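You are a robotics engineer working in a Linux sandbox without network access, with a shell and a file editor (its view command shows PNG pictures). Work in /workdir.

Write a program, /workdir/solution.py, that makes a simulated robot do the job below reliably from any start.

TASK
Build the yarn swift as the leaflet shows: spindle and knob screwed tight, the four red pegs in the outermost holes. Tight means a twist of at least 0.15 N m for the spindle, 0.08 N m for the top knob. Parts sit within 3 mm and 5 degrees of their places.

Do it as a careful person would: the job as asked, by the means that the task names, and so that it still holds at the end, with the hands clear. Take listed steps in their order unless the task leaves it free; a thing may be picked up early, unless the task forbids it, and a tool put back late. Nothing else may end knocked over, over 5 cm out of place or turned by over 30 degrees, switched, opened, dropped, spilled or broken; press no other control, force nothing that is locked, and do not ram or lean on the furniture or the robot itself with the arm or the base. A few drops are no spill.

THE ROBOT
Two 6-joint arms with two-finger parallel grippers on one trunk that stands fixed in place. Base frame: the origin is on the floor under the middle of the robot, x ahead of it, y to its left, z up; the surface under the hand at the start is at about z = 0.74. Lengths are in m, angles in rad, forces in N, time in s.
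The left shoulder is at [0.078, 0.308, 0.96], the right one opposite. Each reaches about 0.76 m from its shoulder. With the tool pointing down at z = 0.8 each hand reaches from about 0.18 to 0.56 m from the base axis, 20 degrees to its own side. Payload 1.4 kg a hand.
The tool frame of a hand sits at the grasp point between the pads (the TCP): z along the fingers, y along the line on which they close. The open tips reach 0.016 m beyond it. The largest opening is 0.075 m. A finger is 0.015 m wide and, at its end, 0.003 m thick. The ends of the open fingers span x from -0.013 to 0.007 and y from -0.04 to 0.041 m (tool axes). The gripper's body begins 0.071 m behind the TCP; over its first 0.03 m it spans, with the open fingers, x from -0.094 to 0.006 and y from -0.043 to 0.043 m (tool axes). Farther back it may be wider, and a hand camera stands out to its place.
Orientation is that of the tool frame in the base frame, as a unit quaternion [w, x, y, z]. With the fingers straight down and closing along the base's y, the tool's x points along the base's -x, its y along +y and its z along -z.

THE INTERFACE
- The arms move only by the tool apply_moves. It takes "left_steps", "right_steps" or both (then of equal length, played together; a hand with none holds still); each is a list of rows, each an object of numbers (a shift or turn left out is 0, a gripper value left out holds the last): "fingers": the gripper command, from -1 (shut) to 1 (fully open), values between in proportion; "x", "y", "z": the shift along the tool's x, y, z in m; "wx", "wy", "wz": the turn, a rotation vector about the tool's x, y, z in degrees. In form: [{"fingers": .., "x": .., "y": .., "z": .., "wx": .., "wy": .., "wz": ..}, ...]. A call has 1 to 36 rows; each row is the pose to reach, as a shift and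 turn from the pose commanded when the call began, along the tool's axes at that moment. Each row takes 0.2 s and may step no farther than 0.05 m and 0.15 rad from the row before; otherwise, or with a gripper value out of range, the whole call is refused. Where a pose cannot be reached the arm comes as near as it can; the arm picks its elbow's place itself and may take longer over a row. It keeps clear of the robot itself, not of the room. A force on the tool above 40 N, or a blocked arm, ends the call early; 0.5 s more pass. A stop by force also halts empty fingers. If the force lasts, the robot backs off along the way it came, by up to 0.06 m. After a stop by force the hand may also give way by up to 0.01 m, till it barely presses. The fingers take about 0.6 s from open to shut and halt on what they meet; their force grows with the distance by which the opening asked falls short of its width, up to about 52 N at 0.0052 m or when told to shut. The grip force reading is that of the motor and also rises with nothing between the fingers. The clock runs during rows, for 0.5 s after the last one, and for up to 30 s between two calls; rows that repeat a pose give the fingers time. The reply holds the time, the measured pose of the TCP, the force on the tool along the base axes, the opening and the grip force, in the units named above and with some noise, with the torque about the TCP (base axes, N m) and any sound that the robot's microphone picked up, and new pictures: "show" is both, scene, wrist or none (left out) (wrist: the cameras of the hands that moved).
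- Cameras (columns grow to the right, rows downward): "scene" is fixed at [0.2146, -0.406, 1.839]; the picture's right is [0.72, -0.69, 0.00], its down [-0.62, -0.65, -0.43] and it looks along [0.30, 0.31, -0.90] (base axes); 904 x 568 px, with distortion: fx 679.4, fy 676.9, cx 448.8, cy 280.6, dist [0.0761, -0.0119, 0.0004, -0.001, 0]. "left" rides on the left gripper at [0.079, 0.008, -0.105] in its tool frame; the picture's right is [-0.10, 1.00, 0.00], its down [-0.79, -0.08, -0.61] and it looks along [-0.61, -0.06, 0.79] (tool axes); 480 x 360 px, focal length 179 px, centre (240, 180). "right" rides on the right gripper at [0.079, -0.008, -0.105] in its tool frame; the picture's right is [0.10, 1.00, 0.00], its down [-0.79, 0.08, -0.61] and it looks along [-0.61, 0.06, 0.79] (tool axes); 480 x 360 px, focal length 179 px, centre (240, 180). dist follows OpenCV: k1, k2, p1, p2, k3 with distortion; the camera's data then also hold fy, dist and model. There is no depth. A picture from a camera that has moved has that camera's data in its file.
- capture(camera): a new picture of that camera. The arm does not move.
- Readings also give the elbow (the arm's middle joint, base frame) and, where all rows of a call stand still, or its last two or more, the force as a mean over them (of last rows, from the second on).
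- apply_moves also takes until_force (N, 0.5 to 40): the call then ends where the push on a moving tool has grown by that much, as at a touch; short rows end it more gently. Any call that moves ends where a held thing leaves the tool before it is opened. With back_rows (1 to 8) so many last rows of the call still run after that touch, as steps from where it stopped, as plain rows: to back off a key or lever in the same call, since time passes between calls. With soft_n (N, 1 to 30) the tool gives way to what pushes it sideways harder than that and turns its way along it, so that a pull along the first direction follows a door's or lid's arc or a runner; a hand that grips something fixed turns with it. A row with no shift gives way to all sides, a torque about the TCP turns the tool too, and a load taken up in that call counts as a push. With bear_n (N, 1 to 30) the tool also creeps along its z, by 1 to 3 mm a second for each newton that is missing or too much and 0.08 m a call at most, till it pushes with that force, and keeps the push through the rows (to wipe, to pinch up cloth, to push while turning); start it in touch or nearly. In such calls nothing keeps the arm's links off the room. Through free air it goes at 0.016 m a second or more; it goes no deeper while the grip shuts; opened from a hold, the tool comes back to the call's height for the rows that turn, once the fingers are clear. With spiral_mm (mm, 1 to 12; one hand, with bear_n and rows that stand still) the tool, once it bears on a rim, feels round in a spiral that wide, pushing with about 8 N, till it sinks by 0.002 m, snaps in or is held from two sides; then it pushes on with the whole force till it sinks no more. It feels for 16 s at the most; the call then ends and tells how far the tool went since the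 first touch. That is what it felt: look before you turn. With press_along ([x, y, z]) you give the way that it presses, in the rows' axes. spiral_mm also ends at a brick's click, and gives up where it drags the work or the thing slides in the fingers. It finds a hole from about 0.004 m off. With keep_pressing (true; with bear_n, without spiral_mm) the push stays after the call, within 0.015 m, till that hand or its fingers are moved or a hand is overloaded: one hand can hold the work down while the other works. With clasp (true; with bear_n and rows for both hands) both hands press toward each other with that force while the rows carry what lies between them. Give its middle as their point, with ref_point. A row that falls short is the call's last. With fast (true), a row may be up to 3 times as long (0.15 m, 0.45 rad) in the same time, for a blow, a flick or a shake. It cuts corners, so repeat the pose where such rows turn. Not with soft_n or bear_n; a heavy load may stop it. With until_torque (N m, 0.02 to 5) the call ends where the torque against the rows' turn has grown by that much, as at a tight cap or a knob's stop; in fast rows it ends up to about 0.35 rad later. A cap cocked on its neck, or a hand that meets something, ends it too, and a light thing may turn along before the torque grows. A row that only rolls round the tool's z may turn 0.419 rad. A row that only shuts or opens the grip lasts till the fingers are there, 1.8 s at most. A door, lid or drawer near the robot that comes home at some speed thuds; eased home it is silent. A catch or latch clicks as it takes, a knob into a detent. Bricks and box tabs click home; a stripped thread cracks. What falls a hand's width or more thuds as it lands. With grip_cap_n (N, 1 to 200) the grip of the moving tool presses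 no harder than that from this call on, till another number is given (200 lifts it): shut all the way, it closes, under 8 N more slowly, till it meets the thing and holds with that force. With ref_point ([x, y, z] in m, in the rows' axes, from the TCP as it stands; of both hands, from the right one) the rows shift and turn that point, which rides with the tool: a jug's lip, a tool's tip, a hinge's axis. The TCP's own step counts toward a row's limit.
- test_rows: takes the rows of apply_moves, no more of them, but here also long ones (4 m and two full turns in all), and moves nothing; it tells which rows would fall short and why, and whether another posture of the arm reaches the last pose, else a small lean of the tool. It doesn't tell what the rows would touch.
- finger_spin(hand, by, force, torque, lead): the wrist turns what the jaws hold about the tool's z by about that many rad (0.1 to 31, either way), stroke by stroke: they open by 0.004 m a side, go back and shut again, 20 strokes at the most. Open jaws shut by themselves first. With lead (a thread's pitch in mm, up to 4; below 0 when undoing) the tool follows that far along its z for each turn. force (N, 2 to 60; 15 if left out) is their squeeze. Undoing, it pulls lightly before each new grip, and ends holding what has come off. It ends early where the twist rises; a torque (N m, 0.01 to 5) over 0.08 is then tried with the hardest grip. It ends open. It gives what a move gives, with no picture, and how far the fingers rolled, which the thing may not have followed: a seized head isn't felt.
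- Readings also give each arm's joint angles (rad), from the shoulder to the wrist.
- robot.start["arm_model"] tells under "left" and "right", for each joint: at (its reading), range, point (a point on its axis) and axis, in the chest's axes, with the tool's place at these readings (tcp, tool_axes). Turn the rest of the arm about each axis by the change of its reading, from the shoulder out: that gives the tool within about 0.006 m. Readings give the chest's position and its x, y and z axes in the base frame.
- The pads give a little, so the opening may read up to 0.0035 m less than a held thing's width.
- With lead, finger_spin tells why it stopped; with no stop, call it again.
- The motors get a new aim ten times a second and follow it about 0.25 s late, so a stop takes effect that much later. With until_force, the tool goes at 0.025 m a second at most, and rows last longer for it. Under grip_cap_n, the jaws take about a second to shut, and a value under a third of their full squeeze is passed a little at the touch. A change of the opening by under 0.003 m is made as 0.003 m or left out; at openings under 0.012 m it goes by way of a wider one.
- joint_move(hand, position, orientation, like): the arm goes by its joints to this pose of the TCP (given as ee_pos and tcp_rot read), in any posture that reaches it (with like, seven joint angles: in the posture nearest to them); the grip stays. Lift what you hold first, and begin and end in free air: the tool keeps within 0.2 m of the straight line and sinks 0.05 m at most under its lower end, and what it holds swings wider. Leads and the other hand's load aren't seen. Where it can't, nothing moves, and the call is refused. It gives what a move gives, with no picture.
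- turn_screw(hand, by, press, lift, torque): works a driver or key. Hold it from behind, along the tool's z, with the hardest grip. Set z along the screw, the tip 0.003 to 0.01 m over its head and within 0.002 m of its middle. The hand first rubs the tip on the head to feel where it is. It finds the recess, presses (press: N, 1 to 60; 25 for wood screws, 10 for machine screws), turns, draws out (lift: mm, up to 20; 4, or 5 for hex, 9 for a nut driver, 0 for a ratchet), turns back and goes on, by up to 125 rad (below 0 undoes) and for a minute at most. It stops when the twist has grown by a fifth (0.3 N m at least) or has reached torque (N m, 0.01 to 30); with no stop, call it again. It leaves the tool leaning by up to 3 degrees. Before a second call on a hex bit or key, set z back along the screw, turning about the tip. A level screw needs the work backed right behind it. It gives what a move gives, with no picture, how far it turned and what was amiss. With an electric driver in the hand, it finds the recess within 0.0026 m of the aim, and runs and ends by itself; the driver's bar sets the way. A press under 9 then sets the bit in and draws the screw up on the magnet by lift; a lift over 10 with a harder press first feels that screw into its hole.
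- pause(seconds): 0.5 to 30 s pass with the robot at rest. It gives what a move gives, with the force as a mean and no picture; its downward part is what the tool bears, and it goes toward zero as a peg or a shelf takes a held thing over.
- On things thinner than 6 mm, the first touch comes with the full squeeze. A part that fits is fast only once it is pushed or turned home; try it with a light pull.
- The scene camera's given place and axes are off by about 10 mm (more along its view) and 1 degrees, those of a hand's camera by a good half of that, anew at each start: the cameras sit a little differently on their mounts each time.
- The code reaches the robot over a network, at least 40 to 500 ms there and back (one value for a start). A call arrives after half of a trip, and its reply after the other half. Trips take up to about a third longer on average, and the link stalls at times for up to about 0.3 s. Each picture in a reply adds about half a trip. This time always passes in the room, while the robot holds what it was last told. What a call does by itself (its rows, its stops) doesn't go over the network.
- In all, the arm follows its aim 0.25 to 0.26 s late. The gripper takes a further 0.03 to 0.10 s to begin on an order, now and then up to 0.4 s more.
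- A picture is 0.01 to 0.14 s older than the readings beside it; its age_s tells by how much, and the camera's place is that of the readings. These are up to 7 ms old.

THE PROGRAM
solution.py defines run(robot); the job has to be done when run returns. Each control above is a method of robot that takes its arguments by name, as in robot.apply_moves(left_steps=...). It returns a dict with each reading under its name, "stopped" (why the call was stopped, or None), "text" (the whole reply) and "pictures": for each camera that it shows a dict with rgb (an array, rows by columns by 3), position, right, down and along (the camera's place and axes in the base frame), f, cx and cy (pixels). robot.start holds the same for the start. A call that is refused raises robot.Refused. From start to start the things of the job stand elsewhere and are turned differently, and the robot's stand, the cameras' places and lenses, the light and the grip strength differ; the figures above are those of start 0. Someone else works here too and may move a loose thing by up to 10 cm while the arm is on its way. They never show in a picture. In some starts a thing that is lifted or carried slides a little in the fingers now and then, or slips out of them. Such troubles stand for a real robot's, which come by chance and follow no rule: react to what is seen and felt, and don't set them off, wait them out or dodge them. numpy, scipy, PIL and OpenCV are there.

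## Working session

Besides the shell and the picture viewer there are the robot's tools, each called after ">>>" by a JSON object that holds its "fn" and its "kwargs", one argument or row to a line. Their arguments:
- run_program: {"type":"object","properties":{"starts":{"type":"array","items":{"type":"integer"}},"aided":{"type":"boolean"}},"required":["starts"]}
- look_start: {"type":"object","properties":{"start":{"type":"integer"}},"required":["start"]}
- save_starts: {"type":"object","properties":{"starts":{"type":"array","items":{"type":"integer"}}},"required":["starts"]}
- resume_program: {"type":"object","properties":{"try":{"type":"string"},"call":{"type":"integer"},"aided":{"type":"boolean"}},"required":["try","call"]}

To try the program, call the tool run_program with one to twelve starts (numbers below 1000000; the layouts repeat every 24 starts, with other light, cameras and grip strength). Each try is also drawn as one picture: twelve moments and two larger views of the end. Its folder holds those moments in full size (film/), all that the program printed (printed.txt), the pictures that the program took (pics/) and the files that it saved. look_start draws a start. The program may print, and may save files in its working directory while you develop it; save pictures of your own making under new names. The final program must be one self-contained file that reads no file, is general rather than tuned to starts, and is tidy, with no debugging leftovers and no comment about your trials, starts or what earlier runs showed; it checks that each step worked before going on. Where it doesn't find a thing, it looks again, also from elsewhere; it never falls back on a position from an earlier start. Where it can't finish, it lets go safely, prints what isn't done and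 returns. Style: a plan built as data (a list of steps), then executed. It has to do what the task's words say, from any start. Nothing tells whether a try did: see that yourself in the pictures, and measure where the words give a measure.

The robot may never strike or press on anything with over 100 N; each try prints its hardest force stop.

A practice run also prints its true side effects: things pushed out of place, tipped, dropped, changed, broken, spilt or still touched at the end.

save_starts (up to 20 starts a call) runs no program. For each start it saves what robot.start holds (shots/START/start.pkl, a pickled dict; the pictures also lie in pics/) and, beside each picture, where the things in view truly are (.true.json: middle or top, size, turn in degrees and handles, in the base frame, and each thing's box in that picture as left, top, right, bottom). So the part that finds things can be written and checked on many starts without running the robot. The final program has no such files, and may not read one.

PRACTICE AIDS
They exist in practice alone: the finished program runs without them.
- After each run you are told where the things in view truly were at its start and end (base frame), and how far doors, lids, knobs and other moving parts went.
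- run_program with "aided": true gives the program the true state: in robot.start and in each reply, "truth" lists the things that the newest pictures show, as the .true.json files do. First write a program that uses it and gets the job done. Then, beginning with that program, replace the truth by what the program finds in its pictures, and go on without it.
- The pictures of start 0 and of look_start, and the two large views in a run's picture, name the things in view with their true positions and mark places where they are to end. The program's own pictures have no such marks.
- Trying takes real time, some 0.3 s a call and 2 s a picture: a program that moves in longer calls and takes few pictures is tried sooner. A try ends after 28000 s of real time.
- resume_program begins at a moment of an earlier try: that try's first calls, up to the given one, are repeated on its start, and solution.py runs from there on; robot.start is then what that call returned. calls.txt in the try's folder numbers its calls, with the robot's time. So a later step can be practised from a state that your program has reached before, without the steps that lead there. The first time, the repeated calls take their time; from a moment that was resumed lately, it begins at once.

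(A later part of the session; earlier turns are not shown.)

>>> {"fn": "run_program", "kwargs": {
  "starts": [49,51,52,54,55,58,62,63,66,71],
  "aided": true
}}

```text
start 49: the program ran to its end; ended at 1065 s after 465 calls; force stops 0; side effects: none; picture: runs/043_start49/film.png
truly, at the start (base frame, m): studded foot middle [0.485, 0.0, 0.763], turned -90.0 degrees; cross foot middle [0.512, -0.352, 0.758], turned -178.0 degrees; wooden collar middle [0.556, -0.158, 0.768], turned -5.0 degrees; bearing ring middle [0.365, -0.437, 0.744], turned -1.0 degrees; lower arm middle [0.278, 0.0, 0.757], turned -90.0 degrees; upper arm middle [0.338, 0.0, 0.757], turned -90.0 degrees; brass washer middle [0.305, -0.27, 0.758], turned -90.0 degrees; skein peg middle [0.56, 0.325, 0.796], turned -90.0 degrees; skein peg middle [0.49, 0.325, 0.796], turned -90.0 degrees; skein peg middle [0.56, 0.27, 0.796], turned -90.0 degrees; skein peg middle [0.49, 0.27, 0.796], turned -90.0 degrees; spindle middle [0.56, 0.19, 0.788], turned -90.0 degrees; top knob middle [0.45, -0.255, 0.757], turned -90.0 degrees; tea towel middle [0.402, 0.501, 0.76], its own corners [[0.445, 0.488, 0.741], [0.481, 0.608, 0.742], [0.404, 0.588, 0.742], [0.287, 0.444, 0.741]], 24% lying open; work board middle [0.43, 0.0, 0.752], turned -90.0 degrees; swift leaflet middle [0.745, -0.34, 0.873], turned -90.0 degrees
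truly, at the end (base frame, m): studded foot middle [0.42, 0.118, 0.764], turned -100.0 degrees; cross foot middle [0.42, 0.118, 0.758], turned 170.0 degrees; wooden collar middle [0.42, 0.118, 0.788], turned 20.0 degrees; lower arm middle [0.42, 0.119, 0.825], turned -99.0 degrees; upper arm middle [0.42, 0.119, 0.825], turned 169.0 degrees; brass washer middle [0.42, 0.119, 0.836], turned -90.0 degrees; skein peg middle [0.451, 0.306, 0.868], turned -99.0 degrees; skein peg middle [0.607, 0.081, 0.868], turned -102.0 degrees; skein peg middle [0.389, -0.068, 0.868], turned -149.0 degrees; top knob middle [0.42, 0.118, 0.848], turned -62.0 degrees; tea towel middle [0.402, 0.501, 0.76], its own corners [[0.445, 0.488, 0.741], [0.481, 0.608, 0.742], [0.404, 0.588, 0.742], [0.287, 0.444, 0.741]], 24% lying open
!! 11 @246 the knob is not where it was in fit>bring>take>reach>sight [([450, -255, 757], -90.0, 0)]
DONE
0@10/52s 1@25/80s 2@38/107s 3@133/332s 4@154/366s 5@177/421s 6@196/463s 7@217/518s 8@227/545s 9@240/579s 10@242/584s 11@264/637s 12@350/995s 13@359/1022s 14@376/1065s 15@395/1116s 16@414/1166s 17@435/1222s 18@452/1264s 19@462/1279s

start 51: the program ran to its end; ended at 1105 s after 437 calls; force stops 0; side effects: none; picture: runs/043_start51/film.png
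truly, at the start (base frame, m): studded foot middle [0.435, 0.05, 0.763], turned -90.0 degrees; cross foot middle [0.425, -0.285, 0.758], turned 0.0 degrees; wooden collar middle [0.537, -0.084, 0.768], turned 22.0 degrees; bearing ring middle [0.526, -0.217, 0.752], turned -130.0 degrees; lower arm middle [0.228, 0.05, 0.757], turned -90.0 degrees; upper arm middle [0.288, 0.05, 0.757], turned -90.0 degrees; brass washer middle [0.255, -0.22, 0.758], turned -90.0 degrees; skein peg middle [0.51, 0.375, 0.796], turned -90.0 degrees; skein peg middle [0.44, 0.375, 0.796], turned -90.0 degrees; skein peg middle [0.51, 0.32, 0.796], turned -90.0 degrees; skein peg middle [0.44, 0.32, 0.796], turned -90.0 degrees; spindle middle [0.51, 0.24, 0.788], turned -90.0 degrees; top knob middle [0.4, -0.205, 0.757], turned -90.0 degrees; work board middle [0.38, 0.05, 0.752], turned -90.0 degrees; swift leaflet middle [0.688, -0.29, 0.873], turned -90.0 degrees
truly, at the end (base frame, m): studded foot middle [0.395, 0.117, 0.764], turned -90.0 degrees; cross foot middle [0.394, 0.117, 0.758], turned 0.0 degrees; wooden collar middle [0.395, 0.117, 0.788], turned 43.0 degrees; bearing ring middle [0.395, 0.117, 0.812], turned -100.0 degrees; lower arm middle [0.395, 0.116, 0.825], turned -89.0 degrees; upper arm middle [0.395, 0.116, 0.825], turned 1.0 degrees; brass washer middle [0.395, 0.116, 0.836], turned -126.0 degrees; skein peg middle [0.391, 0.307, 0.868], turned -100.0 degrees; skein peg middle [0.205, 0.112, 0.868], turned -149.0 degrees; skein peg middle [0.584, 0.121, 0.868], turned -99.0 degrees; skein peg middle [0.399, -0.073, 0.868], turned -138.0 degrees; top knob middle [0.395, 0.117, 0.848], turned -51.0 degrees; tea towel middle [0.352, 0.551, 0.76],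 its own corners [[0.395, 0.538, 0.741], [0.431, 0.658, 0.742], [0.354, 0.638, 0.742], [0.237, 0.494, 0.741]], 24% lying open; orange t-shirt middle [0.646, 0.558, 0.773], its own corners (two of the hem, then the upper outer ends) [[0.689, 0.543, 0.741], [0.635, 0.538, 0.741], [0.547, 0.539, 0.741], [0.691, 0.61, 0.741]], the middle of its top edge [0.616, 0.56, 0.797], 19% lying open
DONE
0@10/56s 1@35/114s 2@51/145s 3@134/352s 4@162/403s 5@179/434s 6@200/480s 7@228/558s 8@237/580s 9@251/620s 10@253/625s 11@266/664s 12@346/1005s 13@355/1027s 14@371/1071s 15@389/1120s 16@407/1169s 17@424/1219s 18@424/1219s 19@434/1233s

start 52: the program ran to its end; ended at 1291 s after 460 calls; force stops 0; side effects: none; picture: runs/043_start52/film.png
truly, at the start (base frame, m): studded foot middle [0.442, 0.061, 0.763], turned -89.0 degrees; cross foot middle [0.438, -0.274, 0.758], turned 1.0 degrees; wooden collar middle [0.532, -0.084, 0.768], turned 81.0 degrees; bearing ring middle [0.53, -0.359, 0.744], turned -66.0 degrees; lower arm middle [0.235, 0.057, 0.757], turned -89.0 degrees; upper arm middle [0.295, 0.058, 0.757], turned -89.0 degrees; brass washer middle [0.266, -0.212, 0.758], turned -89.0 degrees; skein peg middle [0.511, 0.387, 0.796], turned -89.0 degrees; skein peg middle [0.441, 0.386, 0.796], turned -89.0 degrees; skein peg middle [0.512, 0.332, 0.796], turned -89.0 degrees; skein peg middle [0.442, 0.331, 0.796], turned -89.0 degrees; spindle middle [0.513, 0.252, 0.788], turned -89.0 degrees; top knob middle [0.411, -0.195, 0.757], turned -89.0 degrees; work board middle [0.387, 0.06, 0.752], turned -89.0 degrees; swift leaflet middle [0.695, -0.29, 0.873], turned -90.0 degrees
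truly, at the end (base frame, m): studded foot middle [0.401, 0.124, 0.764], turned -90.0 degrees; cross foot middle [0.4, 0.124, 0.758], turned 0.0 degrees; wooden collar middle [0.401, 0.124, 0.788], turned 91.0 degrees; lower arm middle [0.401, 0.124, 0.825], turned -89.0 degrees; upper arm middle [0.401, 0.124, 0.825], turned 1.0 degrees; skein peg middle [0.398, 0.314, 0.868], turned -100.0 degrees; skein peg middle [0.21, 0.122, 0.868], turned -151.0 degrees; skein peg middle [0.59, 0.126, 0.868], turned -109.0 degrees; skein peg middle [0.403, -0.066, 0.868], turned -140.0 degrees; top knob middle [0.401, 0.124, 0.848], turned -53.0 degrees; orange t-shirt middle [0.646, 0.558, 0.773], its own corners (two of the hem, then the upper outer ends) [[0.689, 0.543, 0.741], [0.635, 0.538, 0.741], [0.547, 0.539, 0.741], [0.691, 0.61, 0.741]], the middle of its top edge [0.616, 0.56, 0.797], 19% lying open
!! 1 @17 the cross foot is not where it was in fit>bring>take>glide>follow>send [([437, -274, 758], 1.0, 0)]
!! 4 @142 the collar is not where it was in fit>bring>take>reach>sight [([519, -30, 768], 83.0, 0)]
!! 7 @221 the lower arm is not where it was in fit>bring>place>sink>sight [([439, 62, 827], -89.0, 7)]
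!! 17 @443 the peg 4 does not sit right in peg>fit>bring>place [([398, 314, 868], -100.0, 0), ([210, 122, 868], -151.0, 0), ([590, 126, 868], -109.0, 0), ([403, -66, 868], -140.0, 0)]
DONE
0@10/54s 1@39/119s 2@57/167s 3@140/397s 4@166/449s 5@195/530s 6@210/560s 7@234/630s 8@242/656s 9@255/703s 10@257/710s 11@271/758s 12@353/1146s 13@361/1169s 14@383/1234s 15@404/1294s 16@426/1354s 17@447/1409s 18@447/1409s 19@457/1428s

start 54: the program ran to its end; ended at 990 s after 430 calls; force stops 0; side effects: none; picture: runs/043_start54/film.png
truly, at the start (base frame, m): studded foot middle [0.494, 0.16, 0.763], turned -92.0 degrees; cross foot middle [0.407, -0.198, 0.758], turned -11.0 degrees; wooden collar middle [0.576, -0.023, 0.768], turned -33.0 degrees; bearing ring middle [0.549, -0.108, 0.752], turned -92.0 degrees; lower arm middle [0.287, 0.167, 0.757], turned -92.0 degrees; upper arm middle [0.347, 0.165, 0.757], turned -92.0 degrees; brass washer middle [0.304, -0.104, 0.758], turned -92.0 degrees; skein peg middle [0.58, 0.482, 0.796], turned -92.0 degrees; skein peg middle [0.51, 0.484, 0.796], turned -92.0 degrees; skein peg middle [0.578, 0.427, 0.796], turned -92.0 degrees; skein peg middle [0.508, 0.429, 0.796], turned -92.0 degrees; spindle middle [0.575, 0.347, 0.788], turned -92.0 degrees; top knob middle [0.45, -0.094, 0.757], turned -92.0 degrees; tea towel middle [0.402, 0.651, 0.76], its own corners [[0.445, 0.638, 0.741], [0.481, 0.758, 0.742], [0.404, 0.738, 0.742], [0.287, 0.594, 0.741]], 24% lying open; work board middle [0.439, 0.161, 0.752], turned -92.0 degrees
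truly, at the end (base frame, m): studded foot middle [0.393, 0.115, 0.764], turned -97.0 degrees; cross foot middle [0.393, 0.115, 0.758], turned -7.0 degrees; wooden collar middle [0.394, 0.115, 0.788], turned -18.0 degrees; lower arm middle [0.393, 0.115, 0.825], turned -96.0 degrees; upper arm middle [0.393, 0.115, 0.825], turned -8.0 degrees; skein peg middle [0.413, 0.304, 0.868], turned -115.0 degrees; skein peg middle [0.205, 0.141, 0.868], turned -177.0 degrees; skein peg middle [0.581, 0.089, 0.868], turned -137.0 degrees; skein peg middle [0.373, -0.074, 0.868], turned -166.0 degrees; top knob middle [0.393, 0.115, 0.848], turned -98.0 degrees; tea towel middle [0.402, 0.651, 0.76], its own corners [[0.445, 0.638, 0.741], [0.481, 0.758, 0.742], [0.404, 0.738, 0.742], [0.287, 0.594, 0.741]], 24% lying open; work board middle [0.439, 0.162, 0.752], turned -92.0 degrees
!! 14 @317 the peg 1 is not where it was in peg>fit>bring>take>reach>sight []
DONE
0@11/44s 1@26/74s 2@39/98s 3@123/315s 4@143/346s 5@161/378s 6@181/420s 7@201/473s 8@209/495s 9@222/519s 10@223/521s 11@235/548s 12@316/902s 13@316/902s 14@342/968s 15@362/1023s 16@382/1077s 17@400/1132s 18@417/1175s 19@427/1194s

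start 55: the program ran to its end; ended at 1263 s after 484 calls; force stops 0; side effects: none; picture: runs/043_start55/film.png
truly, at the start (base frame, m): studded foot middle [0.483, 0.013, 0.763], turned -90.0 degrees; cross foot middle [0.357, -0.342, 0.758], turned 0.0 degrees; wooden collar middle [0.563, -0.164, 0.768], turned -68.0 degrees; bearing ring middle [0.546, -0.253, 0.752], turned -90.0 degrees; lower arm middle [0.284, 0.076, 0.757], turned -87.0 degrees; upper arm middle [0.336, 0.014, 0.757], turned -90.0 degrees; brass washer middle [0.301, -0.256, 0.758], turned -90.0 degrees; skein peg middle [0.56, 0.337, 0.796], turned -90.0 degrees; skein peg middle [0.49, 0.338, 0.796], turned -90.0 degrees; skein peg middle [0.56, 0.282, 0.796], turned -90.0 degrees; skein peg middle [0.49, 0.283, 0.796], turned -90.0 degrees; spindle middle [0.559, 0.202, 0.788], turned -90.0 degrees; top knob middle [0.446, -0.242, 0.757], turned -90.0 degrees; tea towel middle [0.402, 0.501, 0.76], its own corners [[0.445, 0.488, 0.741], [0.481, 0.608, 0.742], [0.404, 0.588, 0.742], [0.287, 0.444, 0.741]], 24% lying open; work board middle [0.428, 0.013, 0.752], turned -90.0 degrees; swift leaflet middle [0.735, -0.313, 0.873], turned -90.0 degrees
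truly, at the end (base frame, m): studded foot middle [0.409, 0.129, 0.764], turned -91.0 degrees; cross foot middle [0.409, 0.128, 0.758], turned -1.0 degrees; wooden collar middle [0.409, 0.129, 0.788], turned -59.0 degrees; lower arm middle [0.409, 0.129, 0.825], turned -90.0 degrees; upper arm middle [0.409, 0.129, 0.825], turned 0.0 degrees; skein peg middle [0.41, 0.319, 0.868], turned -90.0 degrees; skein peg middle [0.219, 0.13, 0.868], turned -140.0 degrees; skein peg middle [0.599, 0.129, 0.868], turned -110.0 degrees; skein peg middle [0.408, -0.06, 0.868], turned -139.0 degrees; top knob middle [0.409, 0.129, 0.848], turned -68.0 degrees; tea towel middle [0.402, 0.501, 0.76], its own corners [[0.445, 0.488, 0.741], [0.481, 0.608, 0.742], [0.404, 0.588, 0.742], [0.287, 0.444, 0.741]], 24% lying open
!! 4 @141 the collar is not where it was in fit>bring>take>reach>sight [([553, -71, 768], -68.0, 0)]
DONE
0@19/78s 1@34/110s 2@47/133s 3@138/350s 4@192/474s 5@209/505s 6@225/542s 7@247/604s 8@255/631s 9@271/675s 10@276/706s 11@290/749s 12@375/1101s 13@384/1131s 14@402/1184s 15@421/1233s 16@451/1310s 17@471/1356s 18@471/1356s 19@481/1370s

start 58: the program ran to its end; ended at 1158 s after 467 calls; force stops 0; side effects: none; picture: runs/043_start58/film.png
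truly, at the start (base frame, m): studded foot middle [0.491, 0.0, 0.763], turned -90.0 degrees; cross foot middle [0.481, -0.335, 0.758], turned 0.0 degrees; wooden collar middle [0.577, -0.099, 0.768], turned -174.0 degrees; bearing ring middle [0.44, -0.422, 0.744], turned -174.0 degrees; lower arm middle [0.284, 0.001, 0.757], turned -90.0 degrees; upper arm middle [0.344, 0.001, 0.757], turned -90.0 degrees; brass washer middle [0.311, -0.269, 0.758], turned -90.0 degrees; skein peg middle [0.567, 0.325, 0.796], turned -90.0 degrees; skein peg middle [0.497, 0.325, 0.796], turned -90.0 degrees; skein peg middle [0.567, 0.27, 0.796], turned -90.0 degrees; skein peg middle [0.497, 0.27, 0.796], turned -90.0 degrees; spindle middle [0.567, 0.19, 0.788], turned -90.0 degrees; top knob middle [0.456, -0.255, 0.757], turned -90.0 degrees; tea towel middle [0.402, 0.501, 0.76], its own corners [[0.445, 0.488, 0.741], [0.481, 0.608, 0.742], [0.404, 0.588, 0.742], [0.287, 0.444, 0.741]], 24% lying open; work board middle [0.436, 0.0, 0.752], turned -90.0 degrees
truly, at the end (base frame, m): studded foot middle [0.418, 0.117, 0.764], turned -94.0 degrees; cross foot middle [0.418, 0.117, 0.758], turned -3.0 degrees; wooden collar middle [0.419, 0.117, 0.788], turned -158.0 degrees; lower arm middle [0.418, 0.116, 0.825], turned -93.0 degrees; upper arm middle [0.418, 0.117, 0.825], turned 175.0 degrees; skein peg middle [0.429, 0.306, 0.868], turned -94.0 degrees; skein peg middle [0.229, 0.132, 0.868], turned -145.0 degrees; skein peg middle [0.607, 0.101, 0.868], turned -85.0 degrees; skein peg middle [0.407, -0.074, 0.868], turned -134.0 degrees; top knob middle [0.418, 0.117, 0.848], turned -101.0 degrees; tea towel middle [0.402, 0.501, 0.76], its own corners [[0.445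, 0.488, 0.741], [0.481, 0.608, 0.742], [0.404, 0.588, 0.742], [0.287, 0.444, 0.741]], 24% lying open
!! 11 @241 the knob is not where it was in fit>bring>take>reach>sight [([398, -208, 757], -86.0, 0)]
DONE
0@10/39s 1@27/71s 2@41/99s 3@137/322s 4@156/360s 5@177/395s 6@194/430s 7@212/476s 8@221/506s 9@236/539s 10@238/547s 11@258/589s 12@344/950s 13@353/981s 14@375/1041s 15@397/1102s 16@418/1153s 17@437/1200s 18@454/1240s 19@464/1254s

start 62: the program ran to its end; ended at 1122 s after 425 calls; force stops 0; side effects: none; picture: runs/043_start62/film.png
truly, at the start (base frame, m): studded foot middle [0.435, 0.16, 0.763], turned -90.0 degrees; cross foot middle [0.424, -0.175, 0.758], turned 0.0 degrees; wooden collar middle [0.501, -0.017, 0.768], turned 33.0 degrees; bearing ring middle [0.347, -0.257, 0.744], turned 179.0 degrees; lower arm middle [0.228, 0.161, 0.757], turned -90.0 degrees; upper arm middle [0.288, 0.161, 0.757], turned -90.0 degrees; brass washer middle [0.254, -0.109, 0.758], turned -90.0 degrees; skein peg middle [0.512, 0.485, 0.796], turned -90.0 degrees; skein peg middle [0.442, 0.485, 0.796], turned -90.0 degrees; skein peg middle [0.511, 0.43, 0.796], turned -90.0 degrees; skein peg middle [0.441, 0.43, 0.796], turned -90.0 degrees; spindle middle [0.511, 0.35, 0.788], turned -90.0 degrees; top knob middle [0.399, -0.095, 0.757], turned -90.0 degrees; work board middle [0.38, 0.16, 0.752], turned -90.0 degrees; swift leaflet middle [0.688, -0.136, 0.873], turned -88.0 degrees
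truly, at the end (base frame, m): studded foot middle [0.396, 0.123, 0.764], turned -93.0 degrees; cross foot middle [0.396, 0.123, 0.758], turned -1.0 degrees; wooden collar middle [0.396, 0.123, 0.788], turned 49.0 degrees; lower arm middle [0.396, 0.123, 0.825], turned -91.0 degrees; upper arm middle [0.396, 0.123, 0.825], turned -1.0 degrees; skein peg middle [0.401, 0.313, 0.868], turned -110.0 degrees; skein peg middle [0.206, 0.126, 0.868], turned -171.0 degrees; skein peg middle [0.586, 0.119, 0.868], turned -131.0 degrees; skein peg middle [0.392, -0.067, 0.868], turned -161.0 degrees; top knob middle [0.396, 0.123, 0.848], turned -141.0 degrees; tea towel middle [0.352, 0.651, 0.76], its own corners [[0.395, 0.638, 0.741], [0.431, 0.758, 0.742], [0.354, 0.738, 0.742], [0.237, 0.594, 0.741]], 24% lying open; work board middle [0.38, 0.16, 0.752], turned -90.0 degrees
!! 16 @391 the peg 3 does not sit right in peg>fit>bring>place [([206, 127, 868], -171.0, 0), ([586, 119, 868], -132.0, 0), ([391, -67, 868], -161.0, 0)]
DONE
0@10/43s 1@30/89s 2@43/118s 3@130/359s 4@162/456s 5@182/505s 6@206/569s 7@221/605s 8@229/629s 9@243/665s 10@244/668s 11@257/719s 12@339/1121s 13@339/1121s 14@355/1163s 15@374/1218s 16@395/1273s 17@412/1319s 18@412/1319s 19@422/1335s

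start 63: the program ran to its end; ended at 1007 s after 423 calls; force stops 0; side effects: none; picture: runs/043_start63/film.png
truly, at the start (base frame, m): studded foot middle [0.435, 0.05, 0.763], turned -90.0 degrees; cross foot middle [0.425, -0.285, 0.758], turned 0.0 degrees; wooden collar middle [0.49, -0.116, 0.768], turned -111.0 degrees; bearing ring middle [0.34, -0.365, 0.744], turned -38.0 degrees; lower arm middle [0.225, 0.105, 0.757], turned -87.0 degrees; upper arm middle [0.288, 0.05, 0.757], turned -90.0 degrees; brass washer middle [0.255, -0.22, 0.758], turned -90.0 degrees; skein peg middle [0.51, 0.375, 0.796], turned -90.0 degrees; skein peg middle [0.44, 0.375, 0.796], turned -90.0 degrees; skein peg middle [0.51, 0.32, 0.796], turned -90.0 degrees; skein peg middle [0.44, 0.32, 0.796], turned -90.0 degrees; spindle middle [0.51, 0.24, 0.788], turned -90.0 degrees; top knob middle [0.4, -0.205, 0.757], turned -90.0 degrees; tea towel middle [0.352, 0.551, 0.76], its own corners [[0.395, 0.538, 0.741], [0.431, 0.658, 0.742], [0.354, 0.638, 0.742], [0.237, 0.494, 0.741]], 24% lying open; work board middle [0.38, 0.05, 0.752], turned -90.0 degrees; orange t-shirt middle [0.646, 0.558, 0.773], its own corners (two of the hem, then the upper outer ends) [[0.689, 0.543, 0.741], [0.635, 0.538, 0.741], [0.547, 0.539, 0.741], [0.691, 0.61, 0.741]], the middle of its top edge [0.616, 0.56, 0.797], 19% lying open
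truly, at the end (base frame, m): studded foot middle [0.394, 0.113, 0.764], turned -94.0 degrees; cross foot middle [0.394, 0.113, 0.758], turned -3.0 degrees; lower arm middle [0.394, 0.114, 0.825], turned -90.0 degrees; upper arm middle [0.394, 0.114, 0.825], turned 1.0 degrees; skein peg middle [0.51, 0.375, 0.796], turned -90.0 degrees; skein peg middle [0.44, 0.376, 0.796], turned -93.0 degrees; skein peg middle [0.51, 0.32, 0.796], turned -90.0 degrees; tea towel middle [0.352, 0.551, 0.76], its own corners [[0.395, 0.538, 0.741], [0.431, 0.658, 0.742], [0.354, 0.638, 0.742], [0.237, 0.494, 0.741]], 24% lying open; orange t-shirt middle [0.646, 0.558, 0.773], its own corners (two of the hem, then the upper outer ends) [[0.689, 0.543, 0.741], [0.635, 0.538, 0.741], [0.547, 0.539, 0.741], [0.691, 0.61, 0.741]], the middle of its top edge [0.616, 0.56, 0.797], 19% lying open
!! 15 @383 the right arm was stopped: out of reach in peg>fit>bring>place>plunge>witness>follow>send [([206, 113, 908], -150.0, 1), ([392, -76, 868], -142.0, 0)]
!! 15 @388 the right arm was stopped: out of reach in peg>bring>place>plunge>witness>follow>send [([203, 112, 906], -151.0, 0), ([392, -76, 868], -142.0, 0)]
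!! 15 @407 the right arm was stopped: out of reach in peg>bring>place>plunge>witness>follow>send [([207, 110, 913], -151.0, 1), ([392, -76, 868], -142.0, 0)]
!! 15 @412 the right arm was stopped: out of reach in peg>bring>place>plunge>witness>follow>send [([205, 112, 905], -152.0, 1), ([392, -76, 868], -142.0, 0)]
GAVE UP at put peg 2 into an outermost hole
LEFT
0@19/81s 1@33/108s 2@47/132s 3@133/335s 4@163/395s 5@181/425s 6@201/464s 7@222/520s 8@230/539s 9@243/568s 10@245/573s 11@262/619s 12@345/950s 13@353/969s 14@373/1019s 15@412/1114s

start 66: the program ran to its end; ended at 1071 s after 457 calls; force stops 0; side effects: none; picture: runs/043_start66/film.png
truly, at the start (base frame, m): studded foot middle [0.442, 0.006, 0.763], turned -90.0 degrees; cross foot middle [0.433, -0.329, 0.758], turned 0.0 degrees; wooden collar middle [0.51, -0.18, 0.768], turned 151.0 degrees; bearing ring middle [0.508, -0.259, 0.752], turned -90.0 degrees; lower arm middle [0.235, 0.005, 0.757], turned -90.0 degrees; upper arm middle [0.295, 0.005, 0.757], turned -90.0 degrees; brass washer middle [0.263, -0.265, 0.758], turned -90.0 degrees; skein peg middle [0.516, 0.331, 0.796], turned -90.0 degrees; skein peg middle [0.446, 0.331, 0.796], turned -90.0 degrees; skein peg middle [0.516, 0.276, 0.796], turned -90.0 degrees; skein peg middle [0.446, 0.276, 0.796], turned -90.0 degrees; spindle middle [0.516, 0.196, 0.788], turned -90.0 degrees; top knob middle [0.408, -0.249, 0.757], turned -90.0 degrees; tea towel middle [0.352, 0.501, 0.76], its own corners [[0.395, 0.488, 0.741], [0.431, 0.608, 0.742], [0.354, 0.588, 0.742], [0.237, 0.444, 0.741]], 24% lying open; work board middle [0.387, 0.005, 0.752], turned -90.0 degrees; orange t-shirt middle [0.646, 0.508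, 0.773], its own corners (two of the hem, then the upper outer ends) [[0.689, 0.493, 0.741], [0.635, 0.488, 0.741], [0.547, 0.489, 0.741], [0.691, 0.56, 0.741]], the middle of its top edge [0.616, 0.51, 0.797], 19% lying open
truly, at the end (base frame, m): studded foot middle [0.401, 0.125, 0.764], turned -93.0 degrees; cross foot middle [0.401, 0.125, 0.758], turned -2.0 degrees; wooden collar middle [0.401, 0.125, 0.788], turned 169.0 degrees; lower arm middle [0.401, 0.126, 0.825], turned -91.0 degrees; upper arm middle [0.401, 0.126, 0.825], turned -2.0 degrees; skein peg middle [0.404, 0.316, 0.868], turned -92.0 degrees; skein peg middle [0.21, 0.132, 0.868], turned -142.0 degrees; skein peg middle [0.591, 0.12, 0.868], turned -111.0 degrees; skein peg middle [0.397, -0.064, 0.868], turned -131.0 degrees; top knob middle [0.401, 0.125, 0.848], turned -57.0 degrees; tea towel middle [0.352, 0.501, 0.76], its own corners [[0.395, 0.488, 0.741], [0.431, 0.608, 0.742], [0.354, 0.588, 0.742], [0.237, 0.444, 0.741]], 24% lying open; orange t-shirt middle [0.646, 0.508, 0.773], its own corners (two of the hem, then the upper outer ends) [[0.689, 0.493, 0.741], [0.635, 0.488, 0.741], [0.547, 0.489, 0.741], [0.691, 0.56, 0.741]], the middle of its top edge [0.616, 0.51, 0.797], 19% lying open
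!! 17 @405 the peg 4 is not where it was in peg>fit>bring>take>reach>sight [([211, 126, 868], -140.0, 0), ([591, 126, 868], -110.0, 0), ([399, -64, 868], -130.0, 0)]
DONE
0@10/38s 1@35/97s 2@48/121s 3@139/327s 4@164/374s 5@184/413s 6@201/444s 7@221/489s 8@230/506s 9@243/536s 10@245/542s 11@258/571s 12@339/898s 13@347/924s 14@365/967s 15@385/1021s 16@403/1069s 17@435/1139s 18@444/1163s 19@454/1179s

start 71: the program ran to its end; ended at 1127 s after 442 calls; force stops 0; side effects: none; picture: runs/043_start71/film.png
truly, at the start (base frame, m): studded foot middle [0.485, 0.05, 0.763], turned -90.0 degrees; cross foot middle [0.451, -0.286, 0.758], turned 3.0 degrees; wooden collar middle [0.585, -0.207, 0.768], turned -170.0 degrees; bearing ring middle [0.502, -0.365, 0.744], turned -145.0 degrees; lower arm middle [0.278, 0.05, 0.757], turned -90.0 degrees; upper arm middle [0.338, 0.05, 0.757], turned -90.0 degrees; brass washer middle [0.305, -0.22, 0.758], turned -90.0 degrees; skein peg middle [0.56, 0.375, 0.796], turned -90.0 degrees; skein peg middle [0.49, 0.375, 0.796], turned -90.0 degrees; skein peg middle [0.56, 0.32, 0.796], turned -90.0 degrees; skein peg middle [0.49, 0.32, 0.796], turned -90.0 degrees; spindle middle [0.56, 0.24, 0.788], turned -90.0 degrees; top knob middle [0.45, -0.205, 0.757], turned -90.0 degrees; tea towel middle [0.402, 0.551, 0.76], its own corners [[0.445, 0.538, 0.741], [0.481, 0.658, 0.742], [0.404, 0.638, 0.742], [0.287, 0.494, 0.741]], 24% lying open; work board middle [0.43, 0.05, 0.752], turned -90.0 degrees; swift leaflet middle [0.74, -0.241, 0.873], turned -87.0 degrees
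truly, at the end (base frame, m): studded foot middle [0.414, 0.119, 0.764], turned -90.0 degrees; cross foot middle [0.415, 0.119, 0.758], turned 0.0 degrees; wooden collar middle [0.415, 0.119, 0.788], turned -140.0 degrees; lower arm middle [0.414, 0.12, 0.825], turned -90.0 degrees; upper arm middle [0.414, 0.119, 0.825], turned 0.0 degrees; skein peg middle [0.414, 0.31, 0.868], turned -101.0 degrees; skein peg middle [0.224, 0.119, 0.868], turned -151.0 degrees; skein peg middle [0.604, 0.12, 0.868], turned -99.0 degrees; skein peg middle [0.415, -0.07, 0.868], turned -139.0 degrees; top knob middle [0.414, 0.119, 0.848], turned -51.0 degrees; tea towel middle [0.402, 0.551, 0.76], its own corners [[0.445, 0.538, 0.741], [0.481, 0.658, 0.742], [0.404, 0.638, 0.742], [0.287, 0.494, 0.741]], 24% lying open
DONE
0@11/58s 1@33/109s 2@52/146s 3@139/349s 4@160/393s 5@178/426s 6@198/464s 7@220/531s 8@228/553s 9@242/583s 10@247/613s 11@261/654s 12@341/1020s 13@350/1049s 14@371/1106s 15@391/1163s 16@411/1218s 17@429/1261s 18@429/1261s 19@439/1274s
```

```bash
cd /workdir && ls && wc -l src/*.py && cat build.sh && cat src/g_skills.py
```

```text
build.sh
dev
pics
runs
shots
solution.py
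src
start0
tmp
   169 src/a_geometry.py
   230 src/b_shapes.py
   545 src/c_vision.py
   159 src/d_hands.py
   201 src/e_planning.py
   208 src/f_bench.py
   275 src/g_skills.py
   215 src/h_steps.py
  2002 total
#!/bin/bash
# dev/swift.py keeps the TRACE lines; dev/final.py is the program without them
cd /workdir; cat src/[a-z]_*.py > dev/swift.py
grep -v '^ *TRACE(' dev/swift.py > dev/final.py
cat >> dev/swift.py <<'F'


def TRACE(*values):
    if not values: return
    print(" ", *[(v * (1e3 if len(v) == 6 else 1)).round(1).tolist() if isinstance(v, np.ndarray) else v for v in values], end=";")
F

# ---------------------------------------------------------------------------------------------
# Handling
# ---------------------------------------------------------------------------------------------

# Ways for a part on its way down, from the height that it has got to.
DESCENT = np.outer([-2, -5, -8, -10], UP) * MM
PECK = np.outer([2, 3.5, 3.5, 2, 0, -2, -4, -6], UP) * MM
RUB = np.array([rz(share * 4 * np.pi) @ (4 * np.sin(share * np.pi), 0, -3) for share in np.linspace(0, 1, 21)]) * MM
EMPTY = 4 * MM      # fingers that shut farther than this hold nothing


def pinch(part):
    """The middle of the grip on a held part, in the part's frame, with its y along the fingers' closing line."""
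    across = part.pose[1, :3]
    heading = np.arctan2(-across[0], across[1])
    if part.kind.round:
        return flat(z=part.kind.grip.waist * MM, yaw=heading)
    return flat(inv(part.pose)[0, 3], 0, part.kind.grip.waist * MM, heading - wrap(heading, np.pi))


def squared(part):
    """The pose in the tool that a part takes when the fingers close on it."""
    middle = part.pose @ pinch(part)
    turn = cv2.Rodrigues(np.cross(middle[:3, 1], (0, 1, 0)))[0]
    return frame(middle[:3, 3] * [1, 0, 1], turn @ middle[:3, :3]) @ inv(pinch(part))


def slides(part):
    """The poses in the tool that a held part may come to by sliding down and swinging between the fingers."""
    down, grip = -part.parent.world()[2, :3] * [1, 0, 1], pinch(part)
    return [frame(down * way * MM) @ part.pose @ grip @ frame(rotation=ry(swing * DEG)) @ inv(grip)
            for way, swing in product((0, 8, 16, 24), (0, -12, 12))]


class Handling(Bench):
    """Takes parts, carries them and sets them down."""

    def sight(self, hand, part, *others):
        """Looks at a part and at what it goes with, which have to be about where they are expected."""
        self.look(hand, *others, part)
        if part is hand.held and min(self.seen(part).share, self.seen(part).marks.share) < 0.6:
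            self.reconsider(hand, part, slides(part), part.stray)
        for node in (part, *others):
            if node.kind and self.seen(node).missing(node.kind):
                raise Lost(node)

    def reconsider(self, hand, part, poses, cov):
        """Moves the estimate of a part to one of some other poses, if that suits the last picture much better."""
        world, picture = self.world, self.picture
        _, now = world.try_at(picture, hand.camera, part, part.parent, part.pose, cov / 100)
        pose, best = world.best_of(picture, hand.camera, part, part.parent, poses, cov)
        if best.convincing(part.kind) and best.merit > now.merit + 20 + 0.7 * now.marks.count:
            TRACE("RECONSIDERED", part.name, twist(inv(part.pose) @ pose), now.merit, best.merit)
            steady, part.steady, part.pose = part.steady, False, pose
            world.cov = world.widened(world.cov, part, cov / 4)
            self.sighting = world.observe(picture, hand.camera, [part])
            part.steady = steady

    def reach(self, hand, part, hold, grip):
        """Brings the open fingers round a part from above, to the pose hold in its frame."""
        top = part.shape.cloud[:, 2].max() - grip.tips * MM
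        self.travel(hand, raised(part.world() @ hold, top + 0.05), grip.opening)
        self.sight(hand, part)
        if part.name in ARMS and part.parent is self.world.board:
            self.reconsider(hand, part, look_alikes(part.pose), doubt(5, 2, 0.5, 0.2, 0.2, 1))
        hand.glide(within_reach(hand, raised(part.world() @ hold, top + 0.008)), 0.06, show="wrist")
        self.sight(hand, part)
        hand.glide(part.world() @ hold, 0.06, show="wrist")
        self.sight(hand, part)

    def shut(self, hand, part, hold, grip):
        """Corrects the pose of the fingers round a part and closes them on it."""
        for _ in range(3):
            miss = (hand.pose - part.world() @ hold)[:3, 3]
            if np.hypot(*miss[:2]) < 2 * MM and abs(miss[2]) < np.clip(grip.tips, 1.2, 2.2) * MM:
                break
            hand.land(part.world() @ hold)
        hand.grip(0)
        if not grip.fits(hand.opening):
            raise Trouble(f"the fingers did not close on the {part.name}")

    def take(self, hand, part, pose):
        """Grips a part, which centres it between the fingers, and lifts it a little."""
        world, hold = self.world, inv(part.world()) @ pose
        self.reach(hand, part, hold, part.kind.grip)
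        self.shut(hand, part, hold, part.kind.grip)
        if part.parent is world.board:
            self.homes[part], hand.source = part.pose, hand.pose
        world.reparent(part, hand.tool)
        part.pose = squared(part)
        axes = adjoint(pinch(part))
        hand.held, part.stray = part, axes @ doubt(1.2, 0, 5, 0, 8, 0) @ axes.T
        world.cov = world.widened(world.cov, part, axes @ doubt(0.4, 0.7, 0.7, 1, 1, 1) @ axes.T)
        hand.glide(raised(hand.pose, 0.025), 0.06, show="wrist")
        self.sight(hand, part)
        part.steady = part.kind.round

    def witness(self, hand, joint):
        """Measures the held part anew with both cameras, as one alone hardly tells how far away it is."""
        part, other = joint.part, self.other(hand)
        pose = side_vantage(other, hand, part.world()[:3, 3])
        if pose is None:
            return
        if np.linalg.norm((pose - other.pose)[:3, 3]) > 0.05:
            other.follow(way_to(other, pose), opening=WIDEST, show="wrist")
        self.world.cov, part.steady = self.world.widened(self.world.cov, part, part.stray / 4), False
        self.look(other, joint.base, part)
        self.sight(hand, part, joint.base)
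        part.steady = part.kind.round
        TRACE("witness", joint.misfit())

    def poise(self, hand, joint, height):
        """Brings the held part to rest at some height over its seat."""
        for _ in range(4):
            hand.glide(joint.over(height), 0.06, show="wrist")
            self.sight(hand, joint.part, joint.base)
            if np.linalg.norm(joint.aside()) < 2 * MM and np.linalg.norm(joint.misfit()[3:]) < DEG:
                break

    def sink(self, hand, joint):
        """Lowers the held part onto its seat. Wherever it catches, it is lifted a little and set down anew."""
        drift, stalls = np.zeros(3), 0

        def gap():
            """How far the part, or else the fingertips, can still go down."""
            return min(joint.misfit()[2], apply(inv(joint.goal()) @ hand.pose, hand.cloud(hand.opening))[:, 2].min() - MM)

        self.poise(hand, joint, joint.hover)
        for _ in range(100):
            if gap() < joint.near:
                return
            if stalls > 30:
                break
            height = joint.misfit()[2]
            probe = rz(2.4 * stalls)[0] * 0.4 * MM * np.sqrt(np.clip(stalls - 2, 0, 14))
            way = DESCENT if not stalls else RUB if stalls % 3 == 0 else PECK
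            hand.follow(hand.angles(np.array([joint.over(max(height + z, -6 * MM), (x, y, 0) + probe - drift) for x, y, z in way])), 0)
            TRACE("D" if way is DESCENT else "R" if way is RUB else "P")
            stalls = 0 if abs(joint.misfit()[2] - height) > 2.5 * MM else stalls + 1
            if stalls % 12 == 7:
                self.witness(hand, joint)
            elif stalls % 3 == 1 or gap() < joint.near:
                self.sight(hand, joint.part, joint.base)
            if stalls:
                drift = np.clip(drift + max(1 / (stalls + 1), 0.2) * (joint.aside() - probe), -3 * MM, 3 * MM)
            TRACE("%.1f(%.1f,%.1f)" % (gap() * 1e3, *joint.aside()[:2] * 1e3))
        raise Trouble(f"the {joint.part.name} does not go home")

    def plunge(self, hand, joint):
        """Lines the held peg up with its hole and pushes it in.

        The arm dips under the peg either way, but the peg gets deep under its seat only if it is in the hole.
        """
        for attempt in range(18):
            if attempt % 3 == 0:
                self.witness(hand, joint)
                self.poise(hand, joint, joint.hover + 3 * MM)
            for _ in range(6):
                hand.land(joint.over(joint.hover))
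                TRACE("(%.1f,%.1f,%.1f)" % tuple(joint.misfit()[:3] * 1e3))
                if np.linalg.norm(joint.aside()) < 0.6 * MM:
                    break
            height, depth = joint.misfit()[2], -4 * MM
            for _ in range(4):
                hand.follow(hand.angles(np.array([joint.over(z) for z in np.arange(depth, height, 2.5 * MM)[::-1]])), 0)
                height, before = joint.misfit()[2], height
                TRACE("plunge %.1f %.1fN" % (height * 1e3, hand.wrench[2]))
                if height < -6.5 * MM:
                    hand.glide(joint.over(0), 0.03)
                    return
                if before - height < 2 * MM:
                    break
                depth = height - 8 * MM
            hand.glide(joint.over(joint.hover + 5 * MM), 0.06, show="wrist")
            self.world.loosen(self.parts["lower arm"], spread(0.3, 0.3, 0, 0.1, 0.1, 1))
            self.sight(hand, joint.part, joint.base)
        raise Trouble(f"the {joint.part.name} does not go home")

    def release(self, hand, base):
        """Takes the strain off the held part, leaves it on base and backs off to where the fingers are over it."""
        part = hand.held
        hand.relax()
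        self.world.reparent(part, base)
        hand.held = None
        self.withdraw(hand, part, part.kind.grip)

    def withdraw(self, hand, part, grip):
        hand.grip(grip.opening)
        top = part.shape.cloud[:, 2].max() - grip.tips * MM
        hand.glide(within_reach(hand, raised(hand.pose, top + 0.015)), 0.06, show="wrist")

    def seated(self, hand, joint):
        """Checks that a part is on its seat; if so, it is taken to be there from now on."""
        part, base, world = joint.part, joint.base, self.world
        goal, tilt = inv(base.world()) @ joint.goal(), 4 if part.kind.material == BRASS else 1
        world.reset(part, base, raised(goal, joint.near / 2), spread(0.6, 0.6, 2.5, tilt, tilt, 2))
        part.stray = doubt(2, 2, 4, 1, 1, 3)
        self.sight(hand, part, base)
        miss = joint.misfit()
        TRACE("left", miss, self.seen(part).count, round(self.seen(part).share, 2))
        if np.hypot(*miss[:2]) > 2.5 * MM or miss[2] > joint.near + 0.7 * MM:
            return False
        height = miss[2] if joint.near > 3 * MM else 0
        world.reset(part, base, goal @ flat(z=height, yaw=miss[5]), spread(0.3, 0.3, 0.1 + 100 * abs(height), 0.1, 0.1, 1))
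        part.stray = doubt(0, 0, 0, 0, 0, 8) if part.name == "lower arm" else None
        part.play = None if part.kind.round else spread(0.05, 0.05, 0, 0.02, 0.02, 0.4)
        return True

    def place(self, hand, put, joint):
        """Carries the held part to its seat, where the tool has the pose put, and leaves it there."""
        part, base = joint.part, joint.base
        self.travel(hand, within_reach(hand, raised(put, joint.hover + 0.012 + SAG)))
        self.sight(hand, part, base)
        (self.plunge if part.name in PEGS and base.kind else self.sink)(hand, joint)
        self.release(hand, base)
        if not self.seated(hand, joint):
            raise Trouble(f"the {part.name} does not sit right")

    def bring(self, joint):
        """Takes a part to its seat, by way of a free place on the board if it needs another grip."""
        part = joint.part
        if part.parent is joint.base and joint.misfit()[2] < joint.near + 3 * MM and self.seated(self.regard(part), joint):
            return
        for _ in range(4):
            carry, stop = route(self.hands, part, joint.base.world() @ joint.seat, joint.hover)
            TRACE("carry", carry.hand.side, round(carry.strain, 2), stop is not None and stop[:2, 3] * 1e3)
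            if carry.hand.held is not part:
                self.take(carry.hand, part, carry.take)
            if stop is None:
                self.place(carry.hand, carry.put, joint)
                return
            self.place(carry.hand, carry.put, Joint(part, self.world.board, stop, 0.008))
            self.rest(part, part.world(), 1, 1)
        raise Trouble(f"no hand can bring the {part.name} to its place")

    def set_down(self, hand):
        """Puts the held part back where it was taken, by feel if it cannot be done by sight."""
        part, board = hand.held, self.world.board
        try:
            self.place(hand, hand.source, Joint(part, board, self.homes[part], 0.02))
        except Trouble:
            if hand.held:
                self.travel(hand, within_reach(hand, raised(hand.source, 0.04)))
                hand.glide(hand.source, 0.03, bias=0)
                self.release(hand, board)
        self.lose(part)

    def clear(self, hand):
        """Lifts a hand off the work, with what it still holds."""
        if hand.held and hand.opening < EMPTY:
            self.lose(hand.held)
            hand.held = None
        if not hand.held:
            hand.grip(min(hand.opening + PLAY, WIDEST))
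        if hand.pose[2, 3] < 0.17:
            hand.glide(within_reach(hand, raised(hand.pose, 0.06)), 0.06)

    def recover(self, trouble, afresh):
        """Gets the hands clear after some trouble, and finds again what has been lost.

        A held part is kept, unless it is to be taken afresh, is not seen or is in the way of a search.
        """
        lost = trouble.part if isinstance(trouble, Lost) else None
        if lost and lost not in [hand.held for hand in self.hands]:
            self.lose(lost)
        for hand in self.hands:
            self.clear(hand)
        for hand in self.hands:
            if hand.held and self.missing():
                self.search(hand)
            if hand.held and (afresh or hand.held is lost or self.missing()):
                self.set_down(hand)
        if self.missing():
            self.find(self.missing()[0].world()[:2, 3])
```

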